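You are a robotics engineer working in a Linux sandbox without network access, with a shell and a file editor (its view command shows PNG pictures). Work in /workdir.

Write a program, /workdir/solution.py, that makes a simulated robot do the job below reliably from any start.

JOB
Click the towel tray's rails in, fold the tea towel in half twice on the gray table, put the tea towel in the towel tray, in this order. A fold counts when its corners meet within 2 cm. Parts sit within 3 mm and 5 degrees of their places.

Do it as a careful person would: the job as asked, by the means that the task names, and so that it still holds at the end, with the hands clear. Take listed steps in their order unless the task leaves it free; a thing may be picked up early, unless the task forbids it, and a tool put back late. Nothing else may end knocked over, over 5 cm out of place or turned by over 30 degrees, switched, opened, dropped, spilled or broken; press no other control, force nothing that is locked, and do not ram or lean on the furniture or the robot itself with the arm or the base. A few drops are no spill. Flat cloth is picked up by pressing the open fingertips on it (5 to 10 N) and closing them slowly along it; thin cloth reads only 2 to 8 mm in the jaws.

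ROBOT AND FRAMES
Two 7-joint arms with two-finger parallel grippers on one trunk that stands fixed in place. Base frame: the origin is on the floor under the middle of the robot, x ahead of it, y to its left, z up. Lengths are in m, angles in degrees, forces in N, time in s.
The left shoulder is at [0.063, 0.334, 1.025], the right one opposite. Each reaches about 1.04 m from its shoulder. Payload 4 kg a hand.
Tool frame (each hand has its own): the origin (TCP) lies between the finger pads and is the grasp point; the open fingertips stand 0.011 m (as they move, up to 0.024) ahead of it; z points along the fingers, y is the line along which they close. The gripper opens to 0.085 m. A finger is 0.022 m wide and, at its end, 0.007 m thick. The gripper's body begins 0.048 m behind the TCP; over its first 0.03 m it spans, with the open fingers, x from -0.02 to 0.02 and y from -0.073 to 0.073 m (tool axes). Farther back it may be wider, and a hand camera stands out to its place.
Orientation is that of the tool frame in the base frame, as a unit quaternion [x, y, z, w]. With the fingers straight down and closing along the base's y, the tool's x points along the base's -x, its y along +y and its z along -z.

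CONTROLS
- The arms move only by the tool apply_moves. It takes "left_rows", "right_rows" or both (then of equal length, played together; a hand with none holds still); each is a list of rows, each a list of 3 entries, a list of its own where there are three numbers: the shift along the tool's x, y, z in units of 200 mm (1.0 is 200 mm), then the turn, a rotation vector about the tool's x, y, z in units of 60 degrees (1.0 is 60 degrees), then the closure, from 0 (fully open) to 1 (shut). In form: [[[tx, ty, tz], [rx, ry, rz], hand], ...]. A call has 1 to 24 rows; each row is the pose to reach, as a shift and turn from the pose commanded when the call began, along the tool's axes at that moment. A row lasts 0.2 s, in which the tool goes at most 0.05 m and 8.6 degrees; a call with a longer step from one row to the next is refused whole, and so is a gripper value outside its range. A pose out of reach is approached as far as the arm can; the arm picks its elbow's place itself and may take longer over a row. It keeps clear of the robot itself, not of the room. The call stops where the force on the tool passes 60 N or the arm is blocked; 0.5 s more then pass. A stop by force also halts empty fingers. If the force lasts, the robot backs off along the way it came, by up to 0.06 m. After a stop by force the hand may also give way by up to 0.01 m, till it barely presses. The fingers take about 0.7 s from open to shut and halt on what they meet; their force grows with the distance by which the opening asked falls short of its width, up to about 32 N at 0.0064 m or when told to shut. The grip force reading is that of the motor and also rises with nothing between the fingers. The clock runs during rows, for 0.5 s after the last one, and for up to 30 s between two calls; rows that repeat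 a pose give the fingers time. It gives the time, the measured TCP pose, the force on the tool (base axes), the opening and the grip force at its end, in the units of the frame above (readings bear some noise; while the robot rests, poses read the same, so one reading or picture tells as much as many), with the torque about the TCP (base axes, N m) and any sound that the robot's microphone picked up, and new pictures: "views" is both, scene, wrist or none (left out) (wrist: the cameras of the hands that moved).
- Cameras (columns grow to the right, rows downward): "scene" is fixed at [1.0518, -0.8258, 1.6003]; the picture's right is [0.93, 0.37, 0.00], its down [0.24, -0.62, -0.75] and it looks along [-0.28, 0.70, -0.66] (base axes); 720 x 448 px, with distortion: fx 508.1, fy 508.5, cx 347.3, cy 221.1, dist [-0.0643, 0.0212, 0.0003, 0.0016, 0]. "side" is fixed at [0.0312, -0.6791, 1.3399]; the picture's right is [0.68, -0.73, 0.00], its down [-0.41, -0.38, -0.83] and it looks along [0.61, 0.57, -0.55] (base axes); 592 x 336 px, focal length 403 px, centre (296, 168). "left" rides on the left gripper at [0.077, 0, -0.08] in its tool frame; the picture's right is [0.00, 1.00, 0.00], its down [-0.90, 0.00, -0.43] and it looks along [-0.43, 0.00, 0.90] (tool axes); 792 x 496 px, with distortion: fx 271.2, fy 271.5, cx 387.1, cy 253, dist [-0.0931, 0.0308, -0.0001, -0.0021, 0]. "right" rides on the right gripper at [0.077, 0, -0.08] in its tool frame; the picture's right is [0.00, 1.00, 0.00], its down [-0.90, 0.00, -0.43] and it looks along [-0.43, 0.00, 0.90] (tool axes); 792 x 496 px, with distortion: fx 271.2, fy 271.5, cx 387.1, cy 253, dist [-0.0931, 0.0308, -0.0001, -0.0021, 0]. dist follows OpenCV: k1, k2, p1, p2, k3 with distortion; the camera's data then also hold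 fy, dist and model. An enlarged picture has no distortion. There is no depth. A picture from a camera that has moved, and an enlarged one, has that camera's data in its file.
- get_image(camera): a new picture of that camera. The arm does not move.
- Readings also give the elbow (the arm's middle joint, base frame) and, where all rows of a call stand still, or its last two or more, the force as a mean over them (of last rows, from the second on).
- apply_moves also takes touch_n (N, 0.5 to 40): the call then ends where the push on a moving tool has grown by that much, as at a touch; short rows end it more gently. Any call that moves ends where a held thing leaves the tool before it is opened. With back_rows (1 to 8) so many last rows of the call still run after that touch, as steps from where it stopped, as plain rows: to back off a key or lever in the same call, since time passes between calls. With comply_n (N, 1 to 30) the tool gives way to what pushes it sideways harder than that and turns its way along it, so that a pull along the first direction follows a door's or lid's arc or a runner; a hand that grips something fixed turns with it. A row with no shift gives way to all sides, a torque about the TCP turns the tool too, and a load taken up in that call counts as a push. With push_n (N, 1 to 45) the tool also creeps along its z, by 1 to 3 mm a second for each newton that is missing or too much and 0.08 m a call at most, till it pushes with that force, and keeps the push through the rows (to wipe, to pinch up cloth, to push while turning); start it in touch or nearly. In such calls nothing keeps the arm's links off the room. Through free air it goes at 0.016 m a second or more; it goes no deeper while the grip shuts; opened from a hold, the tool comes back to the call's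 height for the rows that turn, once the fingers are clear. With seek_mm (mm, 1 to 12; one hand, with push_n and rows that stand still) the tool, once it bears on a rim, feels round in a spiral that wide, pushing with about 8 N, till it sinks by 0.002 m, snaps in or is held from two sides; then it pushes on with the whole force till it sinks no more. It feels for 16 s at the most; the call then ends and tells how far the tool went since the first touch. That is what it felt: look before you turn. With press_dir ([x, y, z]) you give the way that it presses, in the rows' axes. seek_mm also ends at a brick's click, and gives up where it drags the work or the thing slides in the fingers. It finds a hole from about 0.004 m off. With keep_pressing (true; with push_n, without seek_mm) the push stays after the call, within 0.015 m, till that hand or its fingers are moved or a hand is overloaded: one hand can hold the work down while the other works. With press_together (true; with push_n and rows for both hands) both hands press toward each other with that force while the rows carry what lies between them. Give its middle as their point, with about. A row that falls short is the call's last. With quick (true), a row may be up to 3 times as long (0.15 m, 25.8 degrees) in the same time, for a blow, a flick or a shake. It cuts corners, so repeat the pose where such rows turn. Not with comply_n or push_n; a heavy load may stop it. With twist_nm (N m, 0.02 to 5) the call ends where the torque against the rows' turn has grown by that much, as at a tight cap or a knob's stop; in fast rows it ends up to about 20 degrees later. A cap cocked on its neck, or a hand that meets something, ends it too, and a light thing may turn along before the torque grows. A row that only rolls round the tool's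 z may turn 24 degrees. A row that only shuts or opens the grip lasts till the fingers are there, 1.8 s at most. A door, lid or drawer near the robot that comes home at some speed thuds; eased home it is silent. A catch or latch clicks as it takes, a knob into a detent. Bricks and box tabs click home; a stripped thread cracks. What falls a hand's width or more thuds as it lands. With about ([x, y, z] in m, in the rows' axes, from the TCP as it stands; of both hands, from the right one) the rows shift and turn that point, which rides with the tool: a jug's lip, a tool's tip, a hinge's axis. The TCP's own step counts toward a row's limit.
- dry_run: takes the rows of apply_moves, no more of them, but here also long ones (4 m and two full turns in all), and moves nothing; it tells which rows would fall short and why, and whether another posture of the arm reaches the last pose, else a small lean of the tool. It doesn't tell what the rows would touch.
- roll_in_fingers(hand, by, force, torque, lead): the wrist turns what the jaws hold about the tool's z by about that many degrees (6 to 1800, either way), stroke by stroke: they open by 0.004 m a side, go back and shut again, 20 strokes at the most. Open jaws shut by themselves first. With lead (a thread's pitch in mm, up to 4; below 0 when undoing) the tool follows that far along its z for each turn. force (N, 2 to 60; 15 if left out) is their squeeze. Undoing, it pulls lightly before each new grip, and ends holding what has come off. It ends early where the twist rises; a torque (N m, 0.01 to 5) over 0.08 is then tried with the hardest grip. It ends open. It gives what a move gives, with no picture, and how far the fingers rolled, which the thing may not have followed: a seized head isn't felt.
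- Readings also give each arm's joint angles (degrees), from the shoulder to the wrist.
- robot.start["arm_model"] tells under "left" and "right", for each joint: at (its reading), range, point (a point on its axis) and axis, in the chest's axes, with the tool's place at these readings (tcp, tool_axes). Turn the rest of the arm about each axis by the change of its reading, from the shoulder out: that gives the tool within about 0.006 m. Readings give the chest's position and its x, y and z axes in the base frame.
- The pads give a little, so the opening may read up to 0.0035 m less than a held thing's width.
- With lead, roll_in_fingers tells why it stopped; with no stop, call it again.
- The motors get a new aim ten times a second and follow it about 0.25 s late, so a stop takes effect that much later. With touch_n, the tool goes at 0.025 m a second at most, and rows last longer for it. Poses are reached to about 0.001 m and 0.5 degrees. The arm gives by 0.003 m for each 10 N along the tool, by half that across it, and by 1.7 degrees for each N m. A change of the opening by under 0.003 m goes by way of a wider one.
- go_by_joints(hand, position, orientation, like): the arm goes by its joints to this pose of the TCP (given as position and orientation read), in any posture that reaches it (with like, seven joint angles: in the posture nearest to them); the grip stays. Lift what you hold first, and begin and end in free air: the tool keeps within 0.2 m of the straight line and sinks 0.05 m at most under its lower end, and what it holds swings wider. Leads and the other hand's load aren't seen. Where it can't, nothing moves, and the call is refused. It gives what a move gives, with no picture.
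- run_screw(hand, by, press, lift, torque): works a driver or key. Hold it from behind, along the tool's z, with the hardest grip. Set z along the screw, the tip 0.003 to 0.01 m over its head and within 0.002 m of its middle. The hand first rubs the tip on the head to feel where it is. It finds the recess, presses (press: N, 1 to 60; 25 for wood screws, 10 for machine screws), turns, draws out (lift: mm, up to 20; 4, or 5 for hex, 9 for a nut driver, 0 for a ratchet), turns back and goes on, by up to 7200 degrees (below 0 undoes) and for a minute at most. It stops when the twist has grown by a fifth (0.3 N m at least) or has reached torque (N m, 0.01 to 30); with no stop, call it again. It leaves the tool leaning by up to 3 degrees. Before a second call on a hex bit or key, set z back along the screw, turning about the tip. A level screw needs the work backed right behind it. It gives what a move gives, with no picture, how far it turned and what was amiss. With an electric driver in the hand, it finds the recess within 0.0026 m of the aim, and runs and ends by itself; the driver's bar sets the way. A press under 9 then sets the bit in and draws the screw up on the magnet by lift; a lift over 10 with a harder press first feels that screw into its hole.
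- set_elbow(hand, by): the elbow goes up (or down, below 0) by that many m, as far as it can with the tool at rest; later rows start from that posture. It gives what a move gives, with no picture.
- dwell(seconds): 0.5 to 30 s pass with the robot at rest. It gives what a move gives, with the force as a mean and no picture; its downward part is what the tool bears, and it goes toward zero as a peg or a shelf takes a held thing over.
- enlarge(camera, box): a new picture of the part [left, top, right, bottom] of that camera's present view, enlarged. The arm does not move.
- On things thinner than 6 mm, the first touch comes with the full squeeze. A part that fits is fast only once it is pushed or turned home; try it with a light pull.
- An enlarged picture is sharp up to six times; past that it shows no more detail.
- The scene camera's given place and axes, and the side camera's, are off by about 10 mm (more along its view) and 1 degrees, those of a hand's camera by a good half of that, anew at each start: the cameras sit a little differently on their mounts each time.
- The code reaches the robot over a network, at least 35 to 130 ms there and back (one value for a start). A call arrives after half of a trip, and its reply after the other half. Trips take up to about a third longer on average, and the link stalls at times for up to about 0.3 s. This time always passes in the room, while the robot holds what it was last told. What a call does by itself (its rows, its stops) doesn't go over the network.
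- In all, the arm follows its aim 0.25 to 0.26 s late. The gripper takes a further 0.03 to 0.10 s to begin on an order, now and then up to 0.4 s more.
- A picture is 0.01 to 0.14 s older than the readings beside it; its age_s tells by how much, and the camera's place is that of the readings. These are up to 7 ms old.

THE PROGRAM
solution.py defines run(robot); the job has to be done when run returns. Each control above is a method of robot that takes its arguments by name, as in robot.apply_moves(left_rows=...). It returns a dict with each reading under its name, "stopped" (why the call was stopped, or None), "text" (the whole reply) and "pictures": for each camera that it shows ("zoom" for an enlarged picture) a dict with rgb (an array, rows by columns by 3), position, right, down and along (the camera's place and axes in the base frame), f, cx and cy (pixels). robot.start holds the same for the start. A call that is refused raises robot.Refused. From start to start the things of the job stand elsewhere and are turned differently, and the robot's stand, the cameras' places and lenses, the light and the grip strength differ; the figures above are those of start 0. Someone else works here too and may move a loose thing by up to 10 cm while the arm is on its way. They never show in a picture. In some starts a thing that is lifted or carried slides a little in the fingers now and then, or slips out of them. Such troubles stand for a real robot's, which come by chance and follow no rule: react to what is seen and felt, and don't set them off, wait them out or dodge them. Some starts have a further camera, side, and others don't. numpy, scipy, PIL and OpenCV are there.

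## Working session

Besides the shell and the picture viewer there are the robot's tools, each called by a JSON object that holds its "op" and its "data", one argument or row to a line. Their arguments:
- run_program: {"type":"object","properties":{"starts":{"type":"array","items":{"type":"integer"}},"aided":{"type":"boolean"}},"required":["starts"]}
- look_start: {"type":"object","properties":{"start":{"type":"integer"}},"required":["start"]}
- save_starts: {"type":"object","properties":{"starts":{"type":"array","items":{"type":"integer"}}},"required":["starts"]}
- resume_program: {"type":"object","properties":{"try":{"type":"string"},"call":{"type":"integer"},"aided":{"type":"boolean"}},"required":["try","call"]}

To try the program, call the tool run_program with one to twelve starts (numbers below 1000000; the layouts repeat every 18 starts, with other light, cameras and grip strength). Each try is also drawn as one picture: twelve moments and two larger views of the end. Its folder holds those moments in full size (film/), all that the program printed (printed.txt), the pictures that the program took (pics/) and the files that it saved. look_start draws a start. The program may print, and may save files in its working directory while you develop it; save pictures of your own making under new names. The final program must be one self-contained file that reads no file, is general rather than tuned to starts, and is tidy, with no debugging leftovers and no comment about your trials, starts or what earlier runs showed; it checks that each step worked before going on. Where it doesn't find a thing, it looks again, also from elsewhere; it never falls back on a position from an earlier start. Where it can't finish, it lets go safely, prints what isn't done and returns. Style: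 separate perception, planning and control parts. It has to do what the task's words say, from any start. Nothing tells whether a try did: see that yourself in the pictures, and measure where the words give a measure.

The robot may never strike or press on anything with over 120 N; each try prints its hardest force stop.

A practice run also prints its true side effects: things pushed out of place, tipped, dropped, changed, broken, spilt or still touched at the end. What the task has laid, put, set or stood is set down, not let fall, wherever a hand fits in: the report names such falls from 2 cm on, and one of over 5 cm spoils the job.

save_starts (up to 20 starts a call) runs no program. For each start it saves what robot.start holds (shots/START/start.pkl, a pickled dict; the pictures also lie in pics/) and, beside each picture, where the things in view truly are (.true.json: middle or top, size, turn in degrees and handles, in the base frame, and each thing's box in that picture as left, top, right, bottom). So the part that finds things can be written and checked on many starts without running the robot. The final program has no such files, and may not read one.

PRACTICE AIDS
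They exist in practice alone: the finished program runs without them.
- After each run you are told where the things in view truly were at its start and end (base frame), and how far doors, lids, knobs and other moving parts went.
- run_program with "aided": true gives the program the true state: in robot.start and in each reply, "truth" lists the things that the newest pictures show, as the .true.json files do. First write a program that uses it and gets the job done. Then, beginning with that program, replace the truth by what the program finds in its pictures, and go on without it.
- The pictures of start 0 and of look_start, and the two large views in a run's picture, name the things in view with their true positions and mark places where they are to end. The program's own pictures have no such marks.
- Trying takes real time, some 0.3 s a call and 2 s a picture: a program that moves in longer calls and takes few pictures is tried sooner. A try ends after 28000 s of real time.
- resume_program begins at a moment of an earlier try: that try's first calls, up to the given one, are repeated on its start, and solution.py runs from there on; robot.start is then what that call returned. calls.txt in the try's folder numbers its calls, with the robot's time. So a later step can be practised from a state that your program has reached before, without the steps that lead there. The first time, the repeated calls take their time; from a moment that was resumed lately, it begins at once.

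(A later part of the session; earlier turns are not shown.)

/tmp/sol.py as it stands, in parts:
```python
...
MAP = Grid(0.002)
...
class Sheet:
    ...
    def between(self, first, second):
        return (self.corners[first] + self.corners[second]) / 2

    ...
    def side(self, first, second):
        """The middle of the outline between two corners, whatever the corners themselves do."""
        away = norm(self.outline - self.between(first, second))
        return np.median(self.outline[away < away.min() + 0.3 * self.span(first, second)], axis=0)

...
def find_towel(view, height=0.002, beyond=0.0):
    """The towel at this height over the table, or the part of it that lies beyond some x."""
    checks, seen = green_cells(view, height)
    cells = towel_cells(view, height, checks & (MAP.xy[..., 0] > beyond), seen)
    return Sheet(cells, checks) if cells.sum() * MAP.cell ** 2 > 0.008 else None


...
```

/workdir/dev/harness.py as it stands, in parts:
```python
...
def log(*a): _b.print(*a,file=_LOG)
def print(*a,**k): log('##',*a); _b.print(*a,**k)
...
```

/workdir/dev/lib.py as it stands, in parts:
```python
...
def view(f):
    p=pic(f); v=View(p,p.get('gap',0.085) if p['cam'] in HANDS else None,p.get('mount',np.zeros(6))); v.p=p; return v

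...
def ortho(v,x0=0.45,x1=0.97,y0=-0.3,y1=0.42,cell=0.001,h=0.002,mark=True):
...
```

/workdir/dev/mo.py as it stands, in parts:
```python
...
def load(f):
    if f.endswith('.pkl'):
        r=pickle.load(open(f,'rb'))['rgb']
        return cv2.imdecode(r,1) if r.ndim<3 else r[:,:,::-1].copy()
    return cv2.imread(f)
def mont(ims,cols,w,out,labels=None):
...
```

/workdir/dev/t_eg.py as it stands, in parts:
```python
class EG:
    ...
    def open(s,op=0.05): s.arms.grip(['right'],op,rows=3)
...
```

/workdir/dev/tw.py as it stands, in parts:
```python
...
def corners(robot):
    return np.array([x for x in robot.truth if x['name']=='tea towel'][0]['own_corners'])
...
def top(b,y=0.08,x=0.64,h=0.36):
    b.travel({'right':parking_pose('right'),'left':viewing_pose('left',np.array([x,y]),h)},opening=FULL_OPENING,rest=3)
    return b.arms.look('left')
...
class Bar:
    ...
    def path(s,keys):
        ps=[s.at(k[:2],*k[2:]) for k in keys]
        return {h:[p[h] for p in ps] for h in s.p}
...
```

View /workdir/v/m.png

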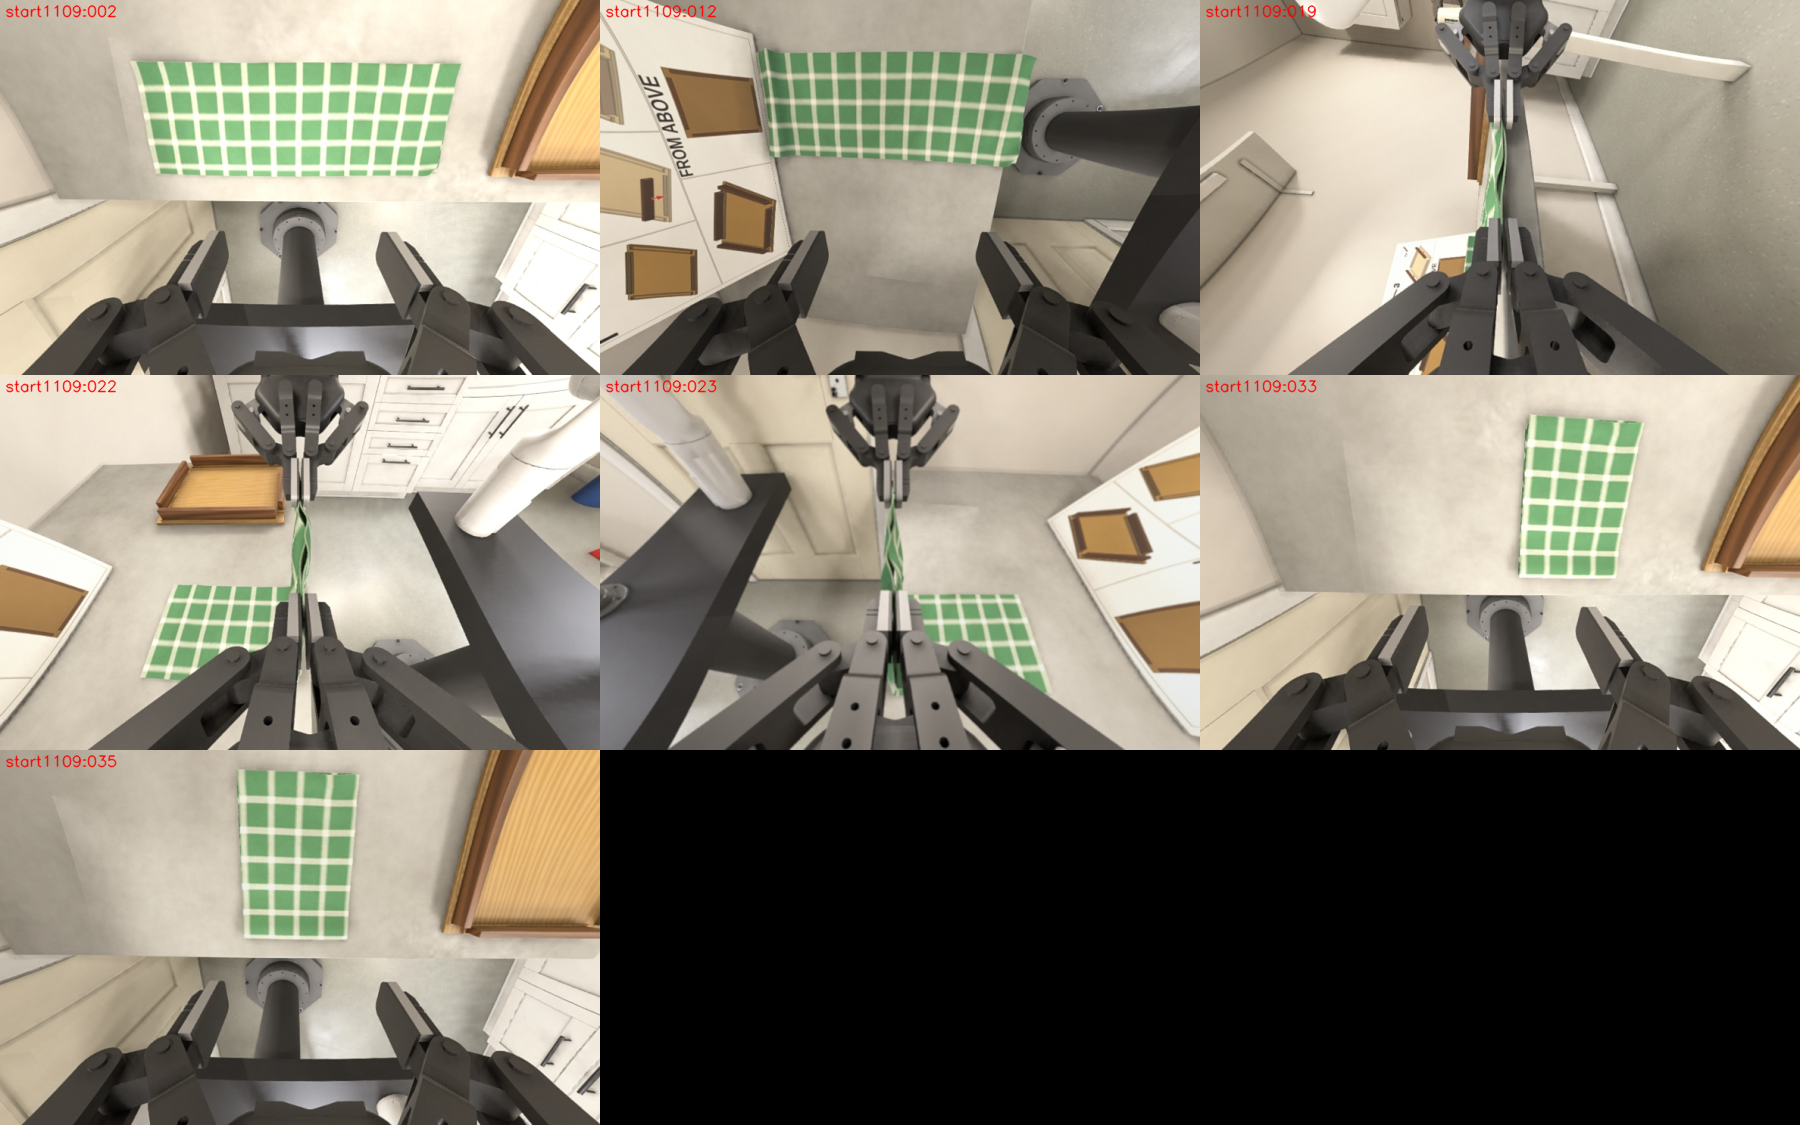

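```bash
cd /workdir; cat > dev/reg.py <<'E'
import sys,re,pickle; sys.path.insert(0,'/workdir/dev')
from lib import *
rows=[]
for r in sys.argv[1:]:
    L=open(f'runs/{r}/log.txt').read().split('\n')
    fi=[i for i,l in enumerate(L) if l.startswith('far ')]
    if not fi: continue
    j=fi[-1]; far=np.array(eval(L[j][4:]))*1000
    T=[(i,np.array(eval(re.search(r'towel (\[\[.*?\]\])',l).group(1)))*1000) for i,l in enumerate(L) if 'towel [[' in l]
    up=[t for i,t in T if i<j][-1]; aft=[t for i,t in T if i>j][0]
    si=[i for i,l in enumerate(L) if l.startswith('sheet 1') and i<j][-1]; k=int(L[si-1].split()[0]); tr=[t for i,t in T if i<si][-1]
    s=find_towel(view(glob.glob(f'runs/{r}/p{k:03d}_*.pkl')[0]))
    front=pickle.load(open(f'runs/{r}/state.pkl','rb'))[1][0]*1000
    d=(aft[0]+aft[3]-aft[1]-aft[2])/2
    if abs(d[0])>30: continue
    bot=(aft[0]+aft[3])/2; top=(aft[1]+aft[2])/2; ub=(up[0]+up[3])/2
    row=[d[0],d[1],ub[0]-far[0],bot[0]-ub[0],top[0]-far[0],(up[1,2]+up[2,2])/2-985,front-(tr[1,0]+tr[2,0])/2,front-s.side(0,1)[0]*1000,front-s.corners[0,0]*1000,front-496, ub[1]-far[1],bot[1]-ub[1],top[1]-far[1],(tr[1,1]+tr[2,1])/2-s.between(0,1)[1]*1000,(s.corners[0,1]-s.between(0,1)[1])*1000]
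    rows.append(row); print(f'{r:14}',*[f'{x:5.0f}' for x in row])
print(' '*14,*[f'{n:>5}' for n in 'dx dy farE botmv top z ovT ovS ovC front yfarE ybmv ytop yT yC'.split()])
A=np.array(rows); print('mean'.ljust(14),*[f'{x:5.1f}' for x in A.mean(0)]); print('sd'.ljust(14),*[f'{x:5.1f}' for x in A.std(0)])
print('cor dx'.ljust(14),*[f'{x:5.2f}' for x in np.corrcoef(A.T)[0]]); print('cor dy'.ljust(14),*[f'{x:5.2f}' for x in np.corrcoef(A.T)[1]]); print('cor top'.ljust(14),*[f'{x:5.2f}' for x in np.corrcoef(A.T)[4]])
E
python3 dev/reg.py $(cd runs; ls -d 095_* 101_* 109_*)
```

```text
095_start11       -8     2    -3     4     8    -0    22    18    23     0    83    -0    80    80    85
095_start18       -9     0    -4     4     9     2    22    18    10     0    82    -1    80    81    87
095_start19      -12     2    -2     2    11     4    20    18    20     0    82     0    80    79    86
095_start20       -6    -2    -4    11    12     2    24    16    26     0    82    -2    81    80    87
095_start24      -10     2    -2     2    11     4    24    16    23     0    82     0    80    81    87
095_start27       -4     3    -2     6     8     0    23    22    25     0    84    -1    80    81    86
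095_start29        4     3     6     4     6     0    20    18     6     0    82     0    80    78    86
095_start31       -1    -2    -2    11    10     2    20    20    19     0    80     0    82    80    87
095_start9        -8     4    -4     5    10     3    22    24    10     2    83     0    79    78    86
101_start1012     -3    -2    -2     8     9    -2    18    19     7    -1    79     0    80    79    85
101_start1014     -1    -0     1     8    10    -2    18    19    18    -1    82     0    83    84    85
101_start1036     -4    -0    -2     8    10     0    20    20    20     0    81     0    82    80    88
101_start1051     -4    -0     2     4    10     0    20    22    21     0    82    -1    82    81    86
101_start1058      0     2     2     9    10     4    23    22     4     0    82    -1    80    77    87
101_start1062     -6     2    -0     5    11     1    22    20    22     0    82    -1    80    79    87
101_start1074     -4    -0    -2     9    10     2    22    21    22     1    82     0    84    81    85
101_start15       -2     1    -4    12    10     0    22    23    21     1    82    -2    78    80    87
101_start23       -6     4    -3     5     8     0    20    19    22    -1    84    -1    78    78    86
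101_start39        1     4     3     8    10    -0    22    20    23     2    84    -1    78    81    87
109_start1100    -10     4    -6     4     9     0    20    22    10     2    82    -0    78    77    88
109_start1102     -3     4    -0     9    12    -1    16    22     8     0    82    -0    78    77    86
109_start1103     -8     4    -2     6    11    -2    20    21    22     1    84    -0    80    81    86
109_start1104      5     2     8     4     7    -2    20    21     9    -1    83    -1    80    81    86
109_start1105      3    -2    -2    15    10    -4    20    24    23     2    80    -4    78    80    86
109_start1106     -4     2     3     5    12     0    17    19    23    -1    82     0    80    79    86
109_start1107      8    -8     0    16     8    -6    19    22    22     1    78    -2    84    83    86
109_start1108      8     0     8     5     5    -4    19    19    22    -1    81    -0    80    81    87
109_start1115      1    -8    -2    14    10     2    20    19     9    -1    78    -4    82    81    87
109_start26       -0    -2     0     9    10    -0    22    20    12     2    80    -2    80    81    87
                  dx    dy  farE botmv   top     z   ovT   ovS   ovC front yfarE  ybmv  ytop    yT    yC
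mean            -2.9   0.7  -0.6   7.3   9.6   0.1  20.7  20.1  17.3   0.2  81.7  -0.9  80.2  79.9  86.4
sd               5.1   3.0   3.4   3.6   1.6   2.4   1.8   2.0   6.7   1.0   1.5   1.1   1.6   1.6   0.8
cor dx          1.00 -0.47  0.71  0.53 -0.49 -0.58 -0.29  0.24 -0.13 -0.10 -0.39 -0.40  0.25  0.30 -0.04
cor dy         -0.47  1.00  0.01 -0.71 -0.08  0.24  0.06  0.04 -0.00  0.11  0.86  0.54 -0.72 -0.53 -0.09
cor top        -0.49 -0.08 -0.49  0.22  1.00  0.42  0.11 -0.05  0.21  0.13 -0.02 -0.06  0.09  0.00  0.07
```

```bash
cd /workdir; cat > dev/reg2.py <<'E'
import sys,re,pickle; sys.path.insert(0,'/workdir/dev')
from lib import *
rows=[]; ims=[]; names=[]
for r in sys.argv[1:]:
    L=open(f'runs/{r}/log.txt').read().split('\n')
    fi=[i for i,l in enumerate(L) if l.startswith('far ')]
    if not fi: continue
    j=fi[-1]; far=np.array(eval(L[j][4:]))*1000
    T=[(i,np.array(eval(re.search(r'towel (\[\[.*?\]\])',l).group(1)))*1000) for i,l in enumerate(L) if 'towel [[' in l]
    up=[t for i,t in T if i<j][-1]; aft=[t for i,t in T if i>j][0]
    ub=(up[0]+up[3])/2; bot=(aft[0]+aft[3])/2
    row=[ub[0]-far[0],bot[0]-far[0]]
    for q in (2,1):
        v=view(glob.glob(f'runs/{r}/p{int(L[j-q].split()[0]):03d}_*.pkl')[0]); v.clear[:]=True
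        s=find_towel(v,beyond=v.p['tool'][0][0]+0.09)
        P=MAP.xy[s.checks&s.cells]; yl=P[:,1].max()
        g=lambda a,b: np.sort(P[(P[:,1]>yl-b)&(P[:,1]<=yl-a)][:,0])[-40:].mean()*1000
        row+=[s.corners[3,0]*1000-ub[0],g(0,0.075)-ub[0],g(0.075,0.17)-ub[0]]
        if q==1:
            im=ortho(v,0.62,0.8,ub[1]/1000-0.2,ub[1]/1000+0.03).copy(); ims.append(im); names.append(f'{r[9:]} {ub[0]-far[0]:.0f} {bot[0]-ub[0]:.0f}')
    row+=[(row[3]+row[6])/2,(row[3]+row[6]+row[4]+row[7])/4]; row+=[row[-2]+ub[0]-bot[0],row[-1]+ub[0]-bot[0],(row[4]+row[7])/2+ub[0]-bot[0],bot[0]-760]
    rows.append(row); print(f'{r:14}',*[f'{x:5.0f}' for x in row])
print(' '*14,*[f'{n:>5}' for n in 'farE fin Lc Lgl Lgr Rc Rgl Rgr gl gall glF gallF grF absF'.split()])
A=np.array(rows); print('mean'.ljust(14),*[f'{x:5.1f}' for x in A.mean(0)]); print('sd'.ljust(14),*[f'{x:5.1f}' for x in A.std(0)])
mo.mont(ims[-12:],4,400,'/workdir/v/m.png',names[-12:])
E
python3 dev/reg2.py $(cd runs; ls -d 095_* 101_* 109_*)
```

```text
095_start11       -3     0     3    -3     2     3    -4     2    -3    -1    -7    -4    -2     0
095_start18       -4     0     2    -5    -2     5    -3     1    -4    -2    -8    -6    -5     4
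095_start19       -2    -0     4    -4    -0     2    -4    -0    -4    -2    -6    -4    -2    -2
095_start20       -4     6     4    -6    -6     3    -6    -4    -6    -6   -17   -17   -16    12
095_start24       -2     0     2    -6    -3     3    -6    -3    -6    -4    -8    -7    -5    -2
095_start27       -2     4     2    -5    -1     2    -5    -0    -5    -3   -11    -9    -7     7
095_start29        6    10   -17    -4    -0     4    -4     0    -4    -2    -8    -6    -4     1
095_start31       -2    10     2    -4     1     1    -3     2    -4    -1   -15   -12    -9     2
095_start9        -4     1     5    -4    -1     4    -5    -0    -5    -3   -10    -8    -6     5
101_start1012     -2     6     5    -4    -0    -3    -7    -3    -5    -3   -13   -11    -9     5
101_start1014      1    10     0    -7    -3    -2    -8    -4    -8    -6   -16   -14   -12     8
101_start1036     -2     6     1    -5    -2     2    -4    -0    -4    -3   -12   -11    -9     6
101_start1051      2     7    -1    -7    -6    -3    -7    -4    -7    -6   -11   -10   -10     2
101_start1058      2    10    -2    -6    -2    -2    -5    -0    -5    -3   -14   -12   -10     6
101_start1062     -0     4     4    -5    -1    -2    -4    -1    -4    -3    -9    -8    -6    -2
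101_start1074     -2     6     1    -3     3     1    -4     3    -4    -0   -13    -9    -6    -0
101_start15       -4     8     4    -6    -4     4    -5    -3    -6    -4   -17   -16   -15    12
101_start23       -3     2     3    -7    -3     3    -7    -3    -7    -5   -12   -10    -8     3
101_start39        3    11    -6    -7    -4     1    -7    -3    -7    -5   -15   -13   -12    14
109_start1100     -6    -1     5    -5    -5     5    -5    -5    -5    -5   -10   -10   -10     5
109_start1102     -0     8     1    -7    -5    -0    -9    -6    -8    -7   -17   -16   -15    12
109_start1103     -2     4     2    -6    -5     3    -7    -5    -7    -6   -13   -12   -11     8
109_start1104      8    12   -15   -10    -8    -1    -9    -7   -10    -9   -14   -13   -12     3
109_start1105     -2    13     2    -8    -7     2    -8    -6    -8    -7   -23   -22   -22    20
109_start1106      3     8     0    -6    -3    -5    -6    -3    -6    -4   -11    -9    -8     1
109_start1107      0    16    -1    -8    -2    -2    -7    -1    -8    -5   -24   -21   -18    16
109_start1108      8    12   -10   -12    -8    -5   -11    -7   -11    -9   -16   -14   -12     6
109_start1109     -1     7     2    -7    -1    -2    -8    -2    -8    -4   -16   -12    -9     4
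109_start1115     -2    12    -1    -5    -0     5    -3     2    -4    -1   -17   -15   -13     8
109_start26        0     9    -3    -6    -3     4    -4    -2    -5    -4   -14   -13   -12    12
                farE   fin    Lc   Lgl   Lgr    Rc   Rgl   Rgr    gl  gall   glF gallF   grF  absF
mean            -0.6   6.8  -0.0  -5.9  -2.8   0.9  -5.8  -2.1  -5.9  -4.2 -13.2 -11.5  -9.8   5.9
sd               3.3   4.4   5.3   1.9   2.7   3.0   2.0   2.7   1.9   2.2   4.2   4.2   4.4   5.5
```

View /workdir/v/m.png

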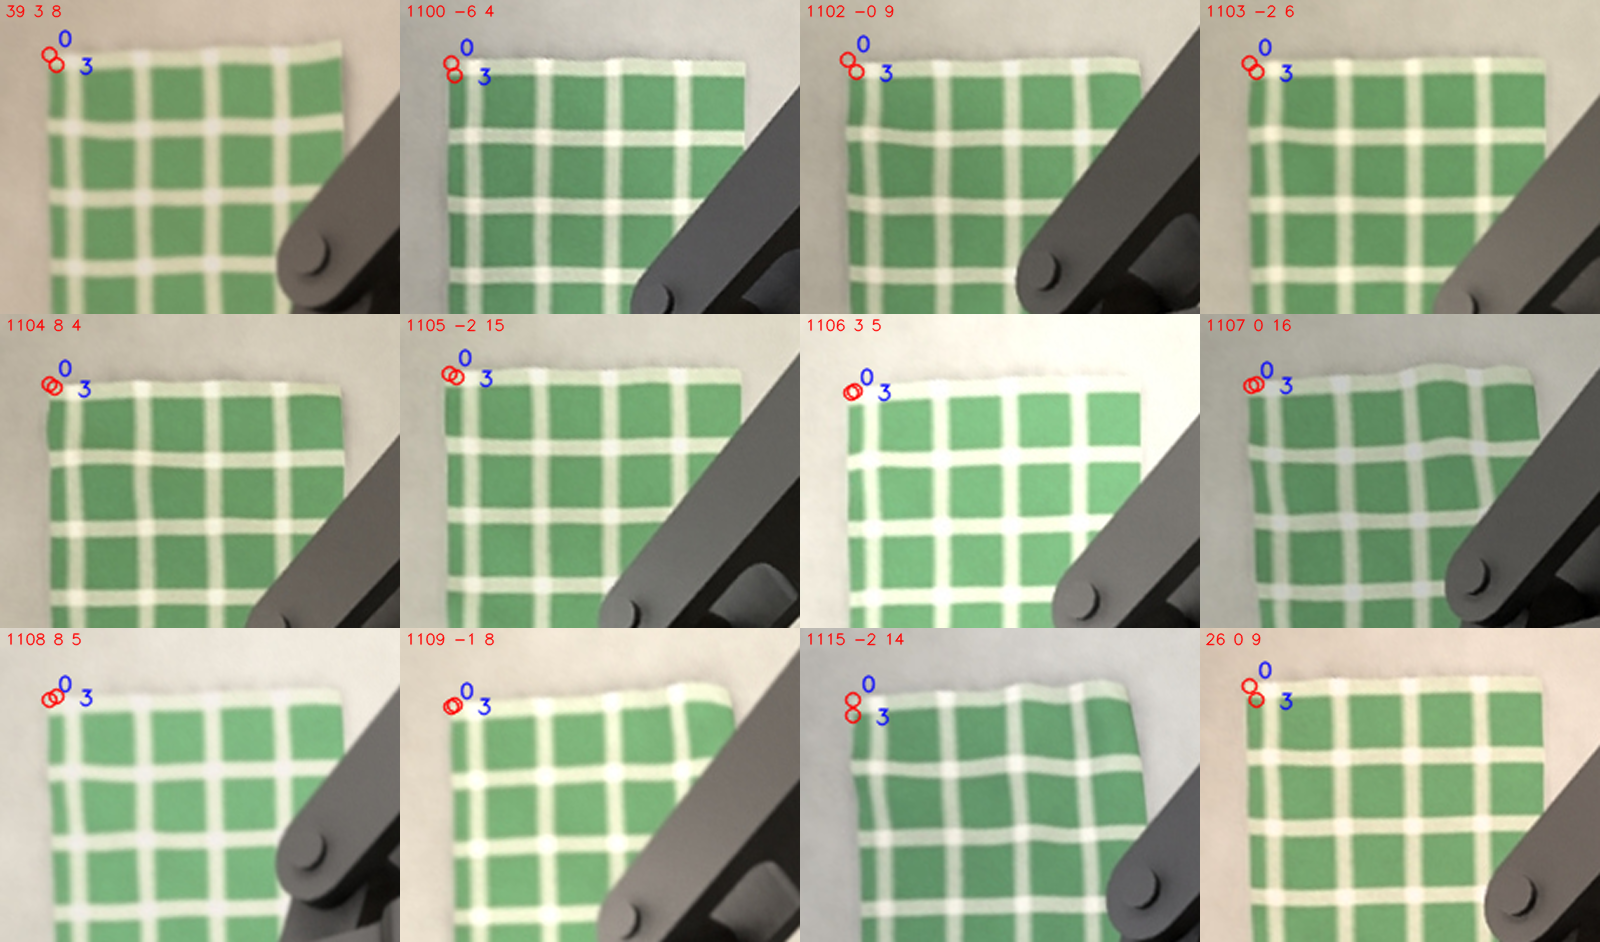

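```bash
cd /workdir; cat > /tmp/a.py <<'E'
import sys,re,pickle,glob; import numpy as np
rows=[]
for r in sorted(glob.glob('runs/095_*')+glob.glob('runs/101_*')+glob.glob('runs/109_*')+['runs/102_start1061','runs/110_start1109']):
    L=open(f'{r}/log.txt').read().split('\n')
    fi=[i for i,l in enumerate(L) if l.startswith('far ')]
    if not fi: continue
    j=fi[-1]; far=np.array(eval(L[j][4:]))*1000+[1 if r[5:8]>='109' else 0,0]
    T=[(i,np.array(eval(re.search(r'towel (\[\[.*?\]\])',l).group(1)))*1000) for i,l in enumerate(L) if 'towel [[' in l]
    up=[t for i,t in T if i<j][-1]; aft=[t for i,t in T if i>j][0]
    si=[i for i,l in enumerate(L) if l.startswith('sheet 1') and i<j][-1]; tr=[t for i,t in T if i<si][-1]
    d=(aft[0]+aft[3]-aft[1]-aft[2])/2
    if abs(d[0])>30: continue
    ub=(up[0]+up[3])/2; ut=(up[1]+up[2])/2; tb=(tr[0]+tr[3])/2
    rows.append([d[0],d[1],ub[0]-760,far[0]-760,ut[2]-985,ub[1]-ut[1],far[1]+80-ut[1],tb[0]-940]); print(r[5:].ljust(15),*[f'{x:5.0f}' for x in rows[-1]])
A=np.array(rows)
for tgt,cols in ((0,[2]),(0,[2,3]),(0,[2,3,4]),(0,[2,3,5]),(0,[2,3,4,5]),(0,[2,3,7]),(1,[5,6]),(1,[5,6,2,3])):
    X=np.column_stack([A[:,cols],np.ones(len(A))]); c=np.linalg.lstsq(X,A[:,tgt],rcond=None)[0]; print(tgt,cols,c.round(2),(A[:,tgt]-X@c).std().round(1))
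E
python3 /tmp/a.py
```

```text
095_start11        -8     2    -3     0    -0    26    22   -16
095_start18        -9     0     0     4     2    22    20     0
095_start19       -12     2    -4    -2     4    26    24    -0
095_start20        -6    -2     2     6     2    21    19     4
095_start24       -10     2    -5    -3     4    20    18    -2
095_start27        -4     3     1     3     0    26    22     2
095_start29         4     3    -3    -9     0    27    24   -15
095_start31        -1    -2    -8    -7     2    21    21    -2
095_start9         -8     4     0     4     3    28    25     2
101_start1012      -3    -2    -2    -1    -2    20    22   -17
101_start1014      -1    -0     0    -1    -2    18    16    -3
101_start1036      -4    -0    -2    -1     0    24    24    -4
101_start1051      -4    -0    -2    -5     0    13    11    -4
101_start1058       0     2    -2    -4     4    27    24    -8
101_start1062      -6     2    -6    -6     1    14    12     0
101_start1074      -4    -0   -10    -7     2    26    23   -10
101_start15        -2     1     0     4     0    22    20     4
101_start23        -6     4    -2     1     0    26    22     2
101_start39         1     4     6     3    -0    19    16     8
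102_start1061       6    -4    -6   -10     0    19    20    -9
109_start1100     -10     4     0     7     0    14    12     6
109_start1102      -3     4     2     4    -1    14    12   -10
109_start1103      -8     4     2     5    -2    12     8     6
109_start1104       5     2    -1    -8    -2    11     8   -18
109_start1105       3    -2     5     8    -4    10    10    -4
109_start1106      -4     2    -4    -6     0    12    10     2
109_start1107       8    -8     0     1    -6    15    17     4
109_start1108       8     0     0    -6    -4    12    12     4
109_start1115       1    -8    -5    -2     2    27    28   -24
109_start26        -0    -2     3     4    -0    20    20     6
110_start1109      -6     3     1     3    -2     8     6   -25
0 [2] [ 0.16 -2.44] 5.2
0 [2, 3] [ 1.34 -1.11 -1.48] 3.6
0 [2, 3, 4] [ 0.85 -0.93 -0.92 -2.03] 3.2
0 [2, 3, 5] [ 1.35 -1.11  0.01 -1.61] 3.6
0 [2, 3, 4, 5] [ 0.9  -0.97 -1.3   0.25 -6.81] 3.0
0 [2, 3, 7] [ 1.36 -1.09 -0.05 -1.62] 3.6
1 [5, 6] [ 1.67 -1.69 -1.84] 1.5
1 [5, 6, 2, 3] [ 1.66 -1.67  0.03  0.   -1.88] 1.5
```

```bash
cd /workdir && ls && wc -l src/*.py && cat src/72_rails.py
```

```text
__pycache__
all
dev
ends
jw
last
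lg
log.txt
mk
mkt
mont.py
ok
pick
pics
pk
raw
runs
shots
show
solution.py
sp
src
src_v1
src_v2
src_v3
src_v4
src_v5
src_v6
src_v7
start0
trays
trs
tws
v
    16 src/00_head.py
    73 src/10_geom.py
   150 src/20_view.py
   298 src/22_parts.py
   116 src/24_towel.py
   288 src/40_plan.py
   259 src/42_plan_towel.py
   152 src/60_ctl.py
   201 src/70_bench.py
   296 src/72_rails.py
   348 src/74_towel.py
    12 src/90_run.py
  2209 total
class RailHandling:
    """Takes, carries, turns over and sets down one rail at a time."""

    def __init__(self, bench):
        self.bench, self.arms = bench, bench.arms
        self.grip = self.rail = None
        self.upper_edge = np.zeros(2)

    def holding(self):
        return self.grip is not None and self.arms.gap(self.grip.hand) > RAIL_THICKNESS - 0.005

    def grips(self, hand, rail, **options):
        return rail_grips(hand, rail, [self.bench.tray, *self.bench.rails_besides(rail)], self.bench.table, **options)

    def _hand_for(self, rail):
        """The nearer hand, unless only the other one can take the rail."""
        return min(HANDS, key=lambda hand: (not self.grips(hand, rail), norm(rail.xy - SHOULDER[hand][:2])))

    def inspect(self, hand, rail):
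        """Measure a standing rail from close above, just before taking it."""
        bench = self.bench
        yaw = next((grip.yaw for grip in self.grips(hand, rail)), 0.0)
        view = bench.view_from(hand, viewing_pose(hand, rail.xy, 0.05 + 0.75 * rail.length, bench.table, yaw))
        measured, quality = fit_outline([view], [view.outline(view.dark_wood)], rail, lambda box: [box], 0.009)
        if quality < 0.6 or wood_along(view, measured) < 0.85:
            raise Trouble("a rail is not where it was seen")
        bench.forget(rail)
        return measured

    def pick(self, grip, rail):
        arms, hand, pose = self.arms, grip.hand, grip.pick_pose(rail)
        arms.grip([hand], grip.opening)
        self.bench.travel({hand: pose.raised(0.045)})
        self.bench.mind_the_wall([hand])
        arms.place(hand, pose.raised(0.035))
        if arms.try_move({hand: [pose]}, step=0.005, touch_n=4):
            arms.place(hand, pose)
        elif norm(arms.pose(hand).position - pose.position) < 0.006:
            arms.move({hand: [arms.pose(hand).raised(0.003)]})
        else:
            arms.rise([hand])
            raise Trouble("the fingers met something on the way down to a rail")
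        arms.grip([hand], 0.0, rows=5)
        self.grip, self.rail = grip, rail_at(rail.xy, rail.yaw, rail.length, standing=arms.gap(hand) < RAIL_HEIGHT - 0.003)
        if not self.holding():
            self.bench.missed = rail
            raise Trouble("the fingers missed a rail")

    def carry(self, goal, hover):
        """Carry the held rail, as low as the things on the way allow, to just over its goal."""
        arms, hand = self.arms, self.grip.hand
        start = arms.aim[hand]
        lift = carrying_lift(start, goal, self.rail.length, self.bench.heights())
        level = self.grip.pose(replace(self.rail, foot=lift)).position[2]
        lifted, over = (drawn_in(hand, pose.raised(max(level - pose.position[2], 0))) for pose in (start, goal.raised(hover)))
        clear = lifted.moved([0, min(0, self.bench.table.wall - 0.18 - lifted.position[1]), 0])
        arms.move({hand: [lifted, *swing(hand, drawn_in(hand, clear), over)]}, step=0.035, rest=1)
        if not self.holding():
            raise Trouble("a rail slipped out of the fingers")
        self.bench.mind_the_wall([hand])
        arms.move({hand: [goal.raised(hover)]}, step=0.005, touch_n=5)
        arms.place(hand, goal.raised(hover))

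    def release(self):
        hand = self.grip.hand
        self.arms.grip([hand], max(self.arms.gap(hand), RAIL_THICKNESS) + 0.02, rows=4)
        self.grip = None
        self.arms.rise([hand], 0.045)

    def _resting(self, grips, rail):
        """One of these grips, a free place for the rail, and the pose that stands it there."""
        places = resting_places(rail.length, self.bench.heights() > 0, self.bench.table, rail.xy)
        for grip, place in itertools.product(grips, places):
            for goal in grip.poses_at(replace(rail, xy=place.xy, yaw=place.yaw), self.bench.table):
                return grip, place, goal
        raise Trouble("no hand can bring a rail to a free place")

    def _lower_and_release(self, depth):
        hand = self.grip.hand
        self.arms.try_move({hand: [self.arms.aim[hand].raised(-depth)]}, step=0.004, touch_n=4)
        self.release()

    def stand_aside(self):
        _, place, goal = self._resting([self.grip], self.rail)
        self.carry(goal, 0.025)
        self._lower_and_release(0.035)
        self.bench.rails.append(place)
        return place

    def fetch(self, rail):
        """Stand a rail where the right hand can take it squarely."""
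        hand = self._hand_for(rail)
        self.bench.park(other_hand(hand))
        rail = self.inspect(hand, rail)
        if not self.grips(hand, rail):
            self._draw_free(hand, rail)
            raise Trouble("a rail was hemmed in")
        self.pick(self._resting(self.grips(hand, rail)[:20], rail)[0], rail)
        return self.stand_aside()

    def retrieve(self, rail):
        """Stand a fallen rail on edge again, or else draw it to where it can be taken."""
        hand = self._hand_for(rail)
        grips = self.grips(hand, rail) + self.grips(other_hand(hand), rail)
        if not grips:
            self._draw_free(hand, rail)
            return
        grip = min(grips, key=lambda grip: edge_turned_up(grip) @ self.upper_edge < 0)
        self.bench.park(other_hand(grip.hand))
        self.pick(grip, rail)
        if not stands(self.rail):
            self._hand_over()
        self.upper_edge = np.zeros(2)
        self.stand_aside()

    def tip_over(self, rail):
        """Lay a rail that stands upside down on its side, so that it can be taken up the right way."""
        arms, bench = self.arms, self.bench
        side = roomier_side(rail, bench.heights(), bench.table)
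        for grip in self.grips("right", rail)[:1]:
            pose = grip.pick_pose(rail).raised(0.012)
            bench.travel({"right": pose.raised(0.03)}, opening=0.04)
            arms.try_move({"right": [pose, pose.moved(np.append(0.034 * side, 0))]}, step=0.005, touch_n=6)
            arms.rise(["right"])
            self.upper_edge = -side

    def _draw_free(self, hand, rail):
        bench = self.bench
        stroke = rail.xy, rail.xy + freeing_shift(rail, [bench.tray, *bench.rails_besides(rail)], bench.table)
        attitudes = sorted(stroke_attitudes(hand, stroke, bench.table), key=lambda entry: entry[0])
        if not attitudes:
            raise Trouble("no hand can get at a rail")
        bench.drag({hand: (*stroke, attitudes[0][-1])}, step=0.005, height=rail.top + 0.005)

    def _hand_over(self):
        arms, giver = self.arms, self.grip
        upright, taker, poses = handover(giver, self.rail, self.bench.heights(), self.bench.table)
        self.carry(poses[giver.hand], 0.0)
        free_hand = taker
        try:
            arms.place(taker.hand, poses[taker.hand].backed(0.1), poses[taker.hand].backed(0.035), opening=taker.opening)
            arms.move({taker.hand: [poses[taker.hand]]}, step=0.005, touch_n=5)
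            arms.grip([taker.hand], 0.0, rows=6)
            if abs(arms.gap(taker.hand) - RAIL_THICKNESS) > 0.005:
                raise Trouble("the second hand missed a rail")
            self.grip, self.rail, free_hand = taker, upright, giver
        finally:
            hand = free_hand.hand
            arms.grip([hand], 0.056, rows=3)
            arms.move({hand: [arms.aim[hand].backed(0.07), parking_pose(hand)]})

    def let_go(self):
        """Stand a rail that is still held on a free place, or else right where it is, and take the hands away."""
        with suppress(Trouble):
            if self.holding():
                self.stand_aside()
        with suppress(Trouble):
            if self.holding():
                self._lower_and_release(self.arms.aim[self.grip.hand].position[2] - TABLE_Z - TIP)
        self.grip = None
        self.bench.clear_hands()


class TrayAssembly:
    """Clicks the four rails into the tray. The right hand fits them; the left one fetches those out of its reach."""

    ATTEMPTS, SEARCHES = 50, 12

    def __init__(self, bench):
        self.bench, self.arms, self.hands = bench, bench.arms, RailHandling(bench)
        self.home = bench.tray.xy
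        self.doubtful_lengths = set()
        self.clicks = self.arms.clicks

    def run(self):
        bench = self.bench
        for _ in range(self.ATTEMPTS):
            try:
                bench.survey()
                if bench.strays:
                    self._recover_stray()
                    if len(bench.rails + bench.fitted) < 4:
                        continue
                for index in sorted({0, 1, 2, 3} - bench.filled_seats):
                    self._fit(index)
                self._put_tray_back()
                return
            except Trouble as trouble:
                print(f"Rails: {trouble}; looking again.")
                self.hands.let_go()
                if bench.failed_searches > self.SEARCHES:
                    break
        with suppress(Trouble):
            self._put_tray_back()
        raise Trouble(f"only {len(bench.filled_seats)} of the 4 rails are in")

    def _check_seats(self):
        bench = self.bench
        view = bench.locate_tray()
        lost = {index for index in bench.filled_seats if wood_along(view, seats(bench.tray)[index]) < 0.3}
        bench.filled_seats -= lost
        if lost:
            raise Trouble("a rail is no longer in its slot")

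    def _recover_stray(self):
        """Deal with the uppermost of the rails that do not stand on the table."""
        bench = self.bench
        bench.measure_strays()
        rail = max(bench.strays, key=lambda rail: rail.foot)
        bench.forget(rail)
        self.doubtful_lengths.add(rail.length)
        for index, seat in enumerate(seats(bench.tray)):
            if stands(rail) and norm(rail.xy - seat.xy) < 0.011 and abs(wrap(rail.yaw - seat.yaw, 180)) < 4:
                self.hands.pick(rail_grips("right", seat, [], bench.table)[0], seat)
                self._press_home(index)
                return
        self.hands.retrieve(rail)

    def _fitting_grip(self, rail, seat):
        """A grip of the right hand that can take the rail straight to its seat, if there is one."""
        return next((grip for grip in self.hands.grips("right", rail, shifts=[0])
                     if abs(grip.lean) <= 20 and not grip.roll and grip.poses_at(seat, self.bench.table)), None)

    def _fit(self, index):
        bench, hands = self.bench, self.hands
        bench.park("left")
        self._check_seats()
        if bench.filled_seats:
            self._slide_tray(shift_into_reach(seats(bench.tray)[index]))
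        length = seats(bench.tray)[index].length
        fitting = [rail for rail in bench.rails if rail.length == length]
        if not fitting or sum(rail.length == length for rail in bench.rails + bench.fitted) > 2:
            bench.failed_searches += 1
            raise Trouble("a rail was not found")
        rail = min(fitting, key=lambda rail: rail.xy[1])
        if self._fitting_grip(rail, seats(bench.tray)[index]) is None:
            rail = hands.fetch(rail)
        bench.park("left")
        bench.locate_tray()
        seat = seats(bench.tray)[index]
        rail = hands.inspect("right", rail)
        grip = self._fitting_grip(rail, seat)
        if grip is None:
            raise Trouble("a rail stands out of reach")
        hands.pick(grip, rail)
        goal = grip.poses_at(seat, bench.table)[0]
        hands.carry(goal, 0.016)
        self.arms.try_move({"right": [goal]}, step=0.002, touch_n=3)
        self._press_home(index)

    def _press_home(self, index):
        """Feel the held rail into the slot under it, and press till it clicks."""
        arms, bench, hands = self.arms, self.bench, self.hands
        tray, touch = bench.tray, arms.pose("right").position[2]
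        if arms.clicks == self.clicks and hands.holding():
            arms.press("right", 16, rows=6, seek_mm=4)
        if arms.clicks > self.clicks:
            bench.filled_seats.add(index)
            self._ease_off()
            return
        sank = arms.pose("right").position[2] < max(touch - 0.004, hands.grip.pose(seats(tray)[index]).position[2] + 0.002)
        if sank and hands.holding():
            rail = hands.stand_aside()
            bench.locate_tray()
            if norm(bench.tray.xy - tray.xy) < 0.012 and rail.length in self.doubtful_lengths:
                hands.tip_over(rail)
                raise Trouble("a rail went in without a click, and is being turned over")
            self.doubtful_lengths.add(rail.length)
        raise Trouble("a rail did not click in")

    def _ease_off(self):
        self.clicks = self.arms.clicks
        self.arms.try_move({"right": [self.arms.pose("right")]})
        self.hands.release()

    def _slide_tray(self, shift):
        """Slide the tray over the table by its nearest rail, and press that rail home once more."""
        arms, bench = self.arms, self.bench
        if norm(shift) < 0.005:
            return
        handle = min(bench.fitted, key=lambda seat: seat.xy[0])
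        self.hands.pick(rail_grips("right", handle, [], bench.table)[0], handle)
        start = arms.aim["right"]
        arms.try_move({"right": [start.moved(np.append(shift, 0))]}, step=0.005, touch_n=12)
        arms.press("right", 14, rows=4)
        bench.tray = replace(bench.tray, xy=bench.tray.xy + (arms.pose("right").position - start.position)[:2])
        self._ease_off()

    def _put_tray_back(self):
        self._check_seats()
        for _ in range(3):
            if self.bench.fitted and norm(self.home - self.bench.tray.xy) > 0.015:
                self._slide_tray(self.home - self.bench.tray.xy)
                self._check_seats()
```

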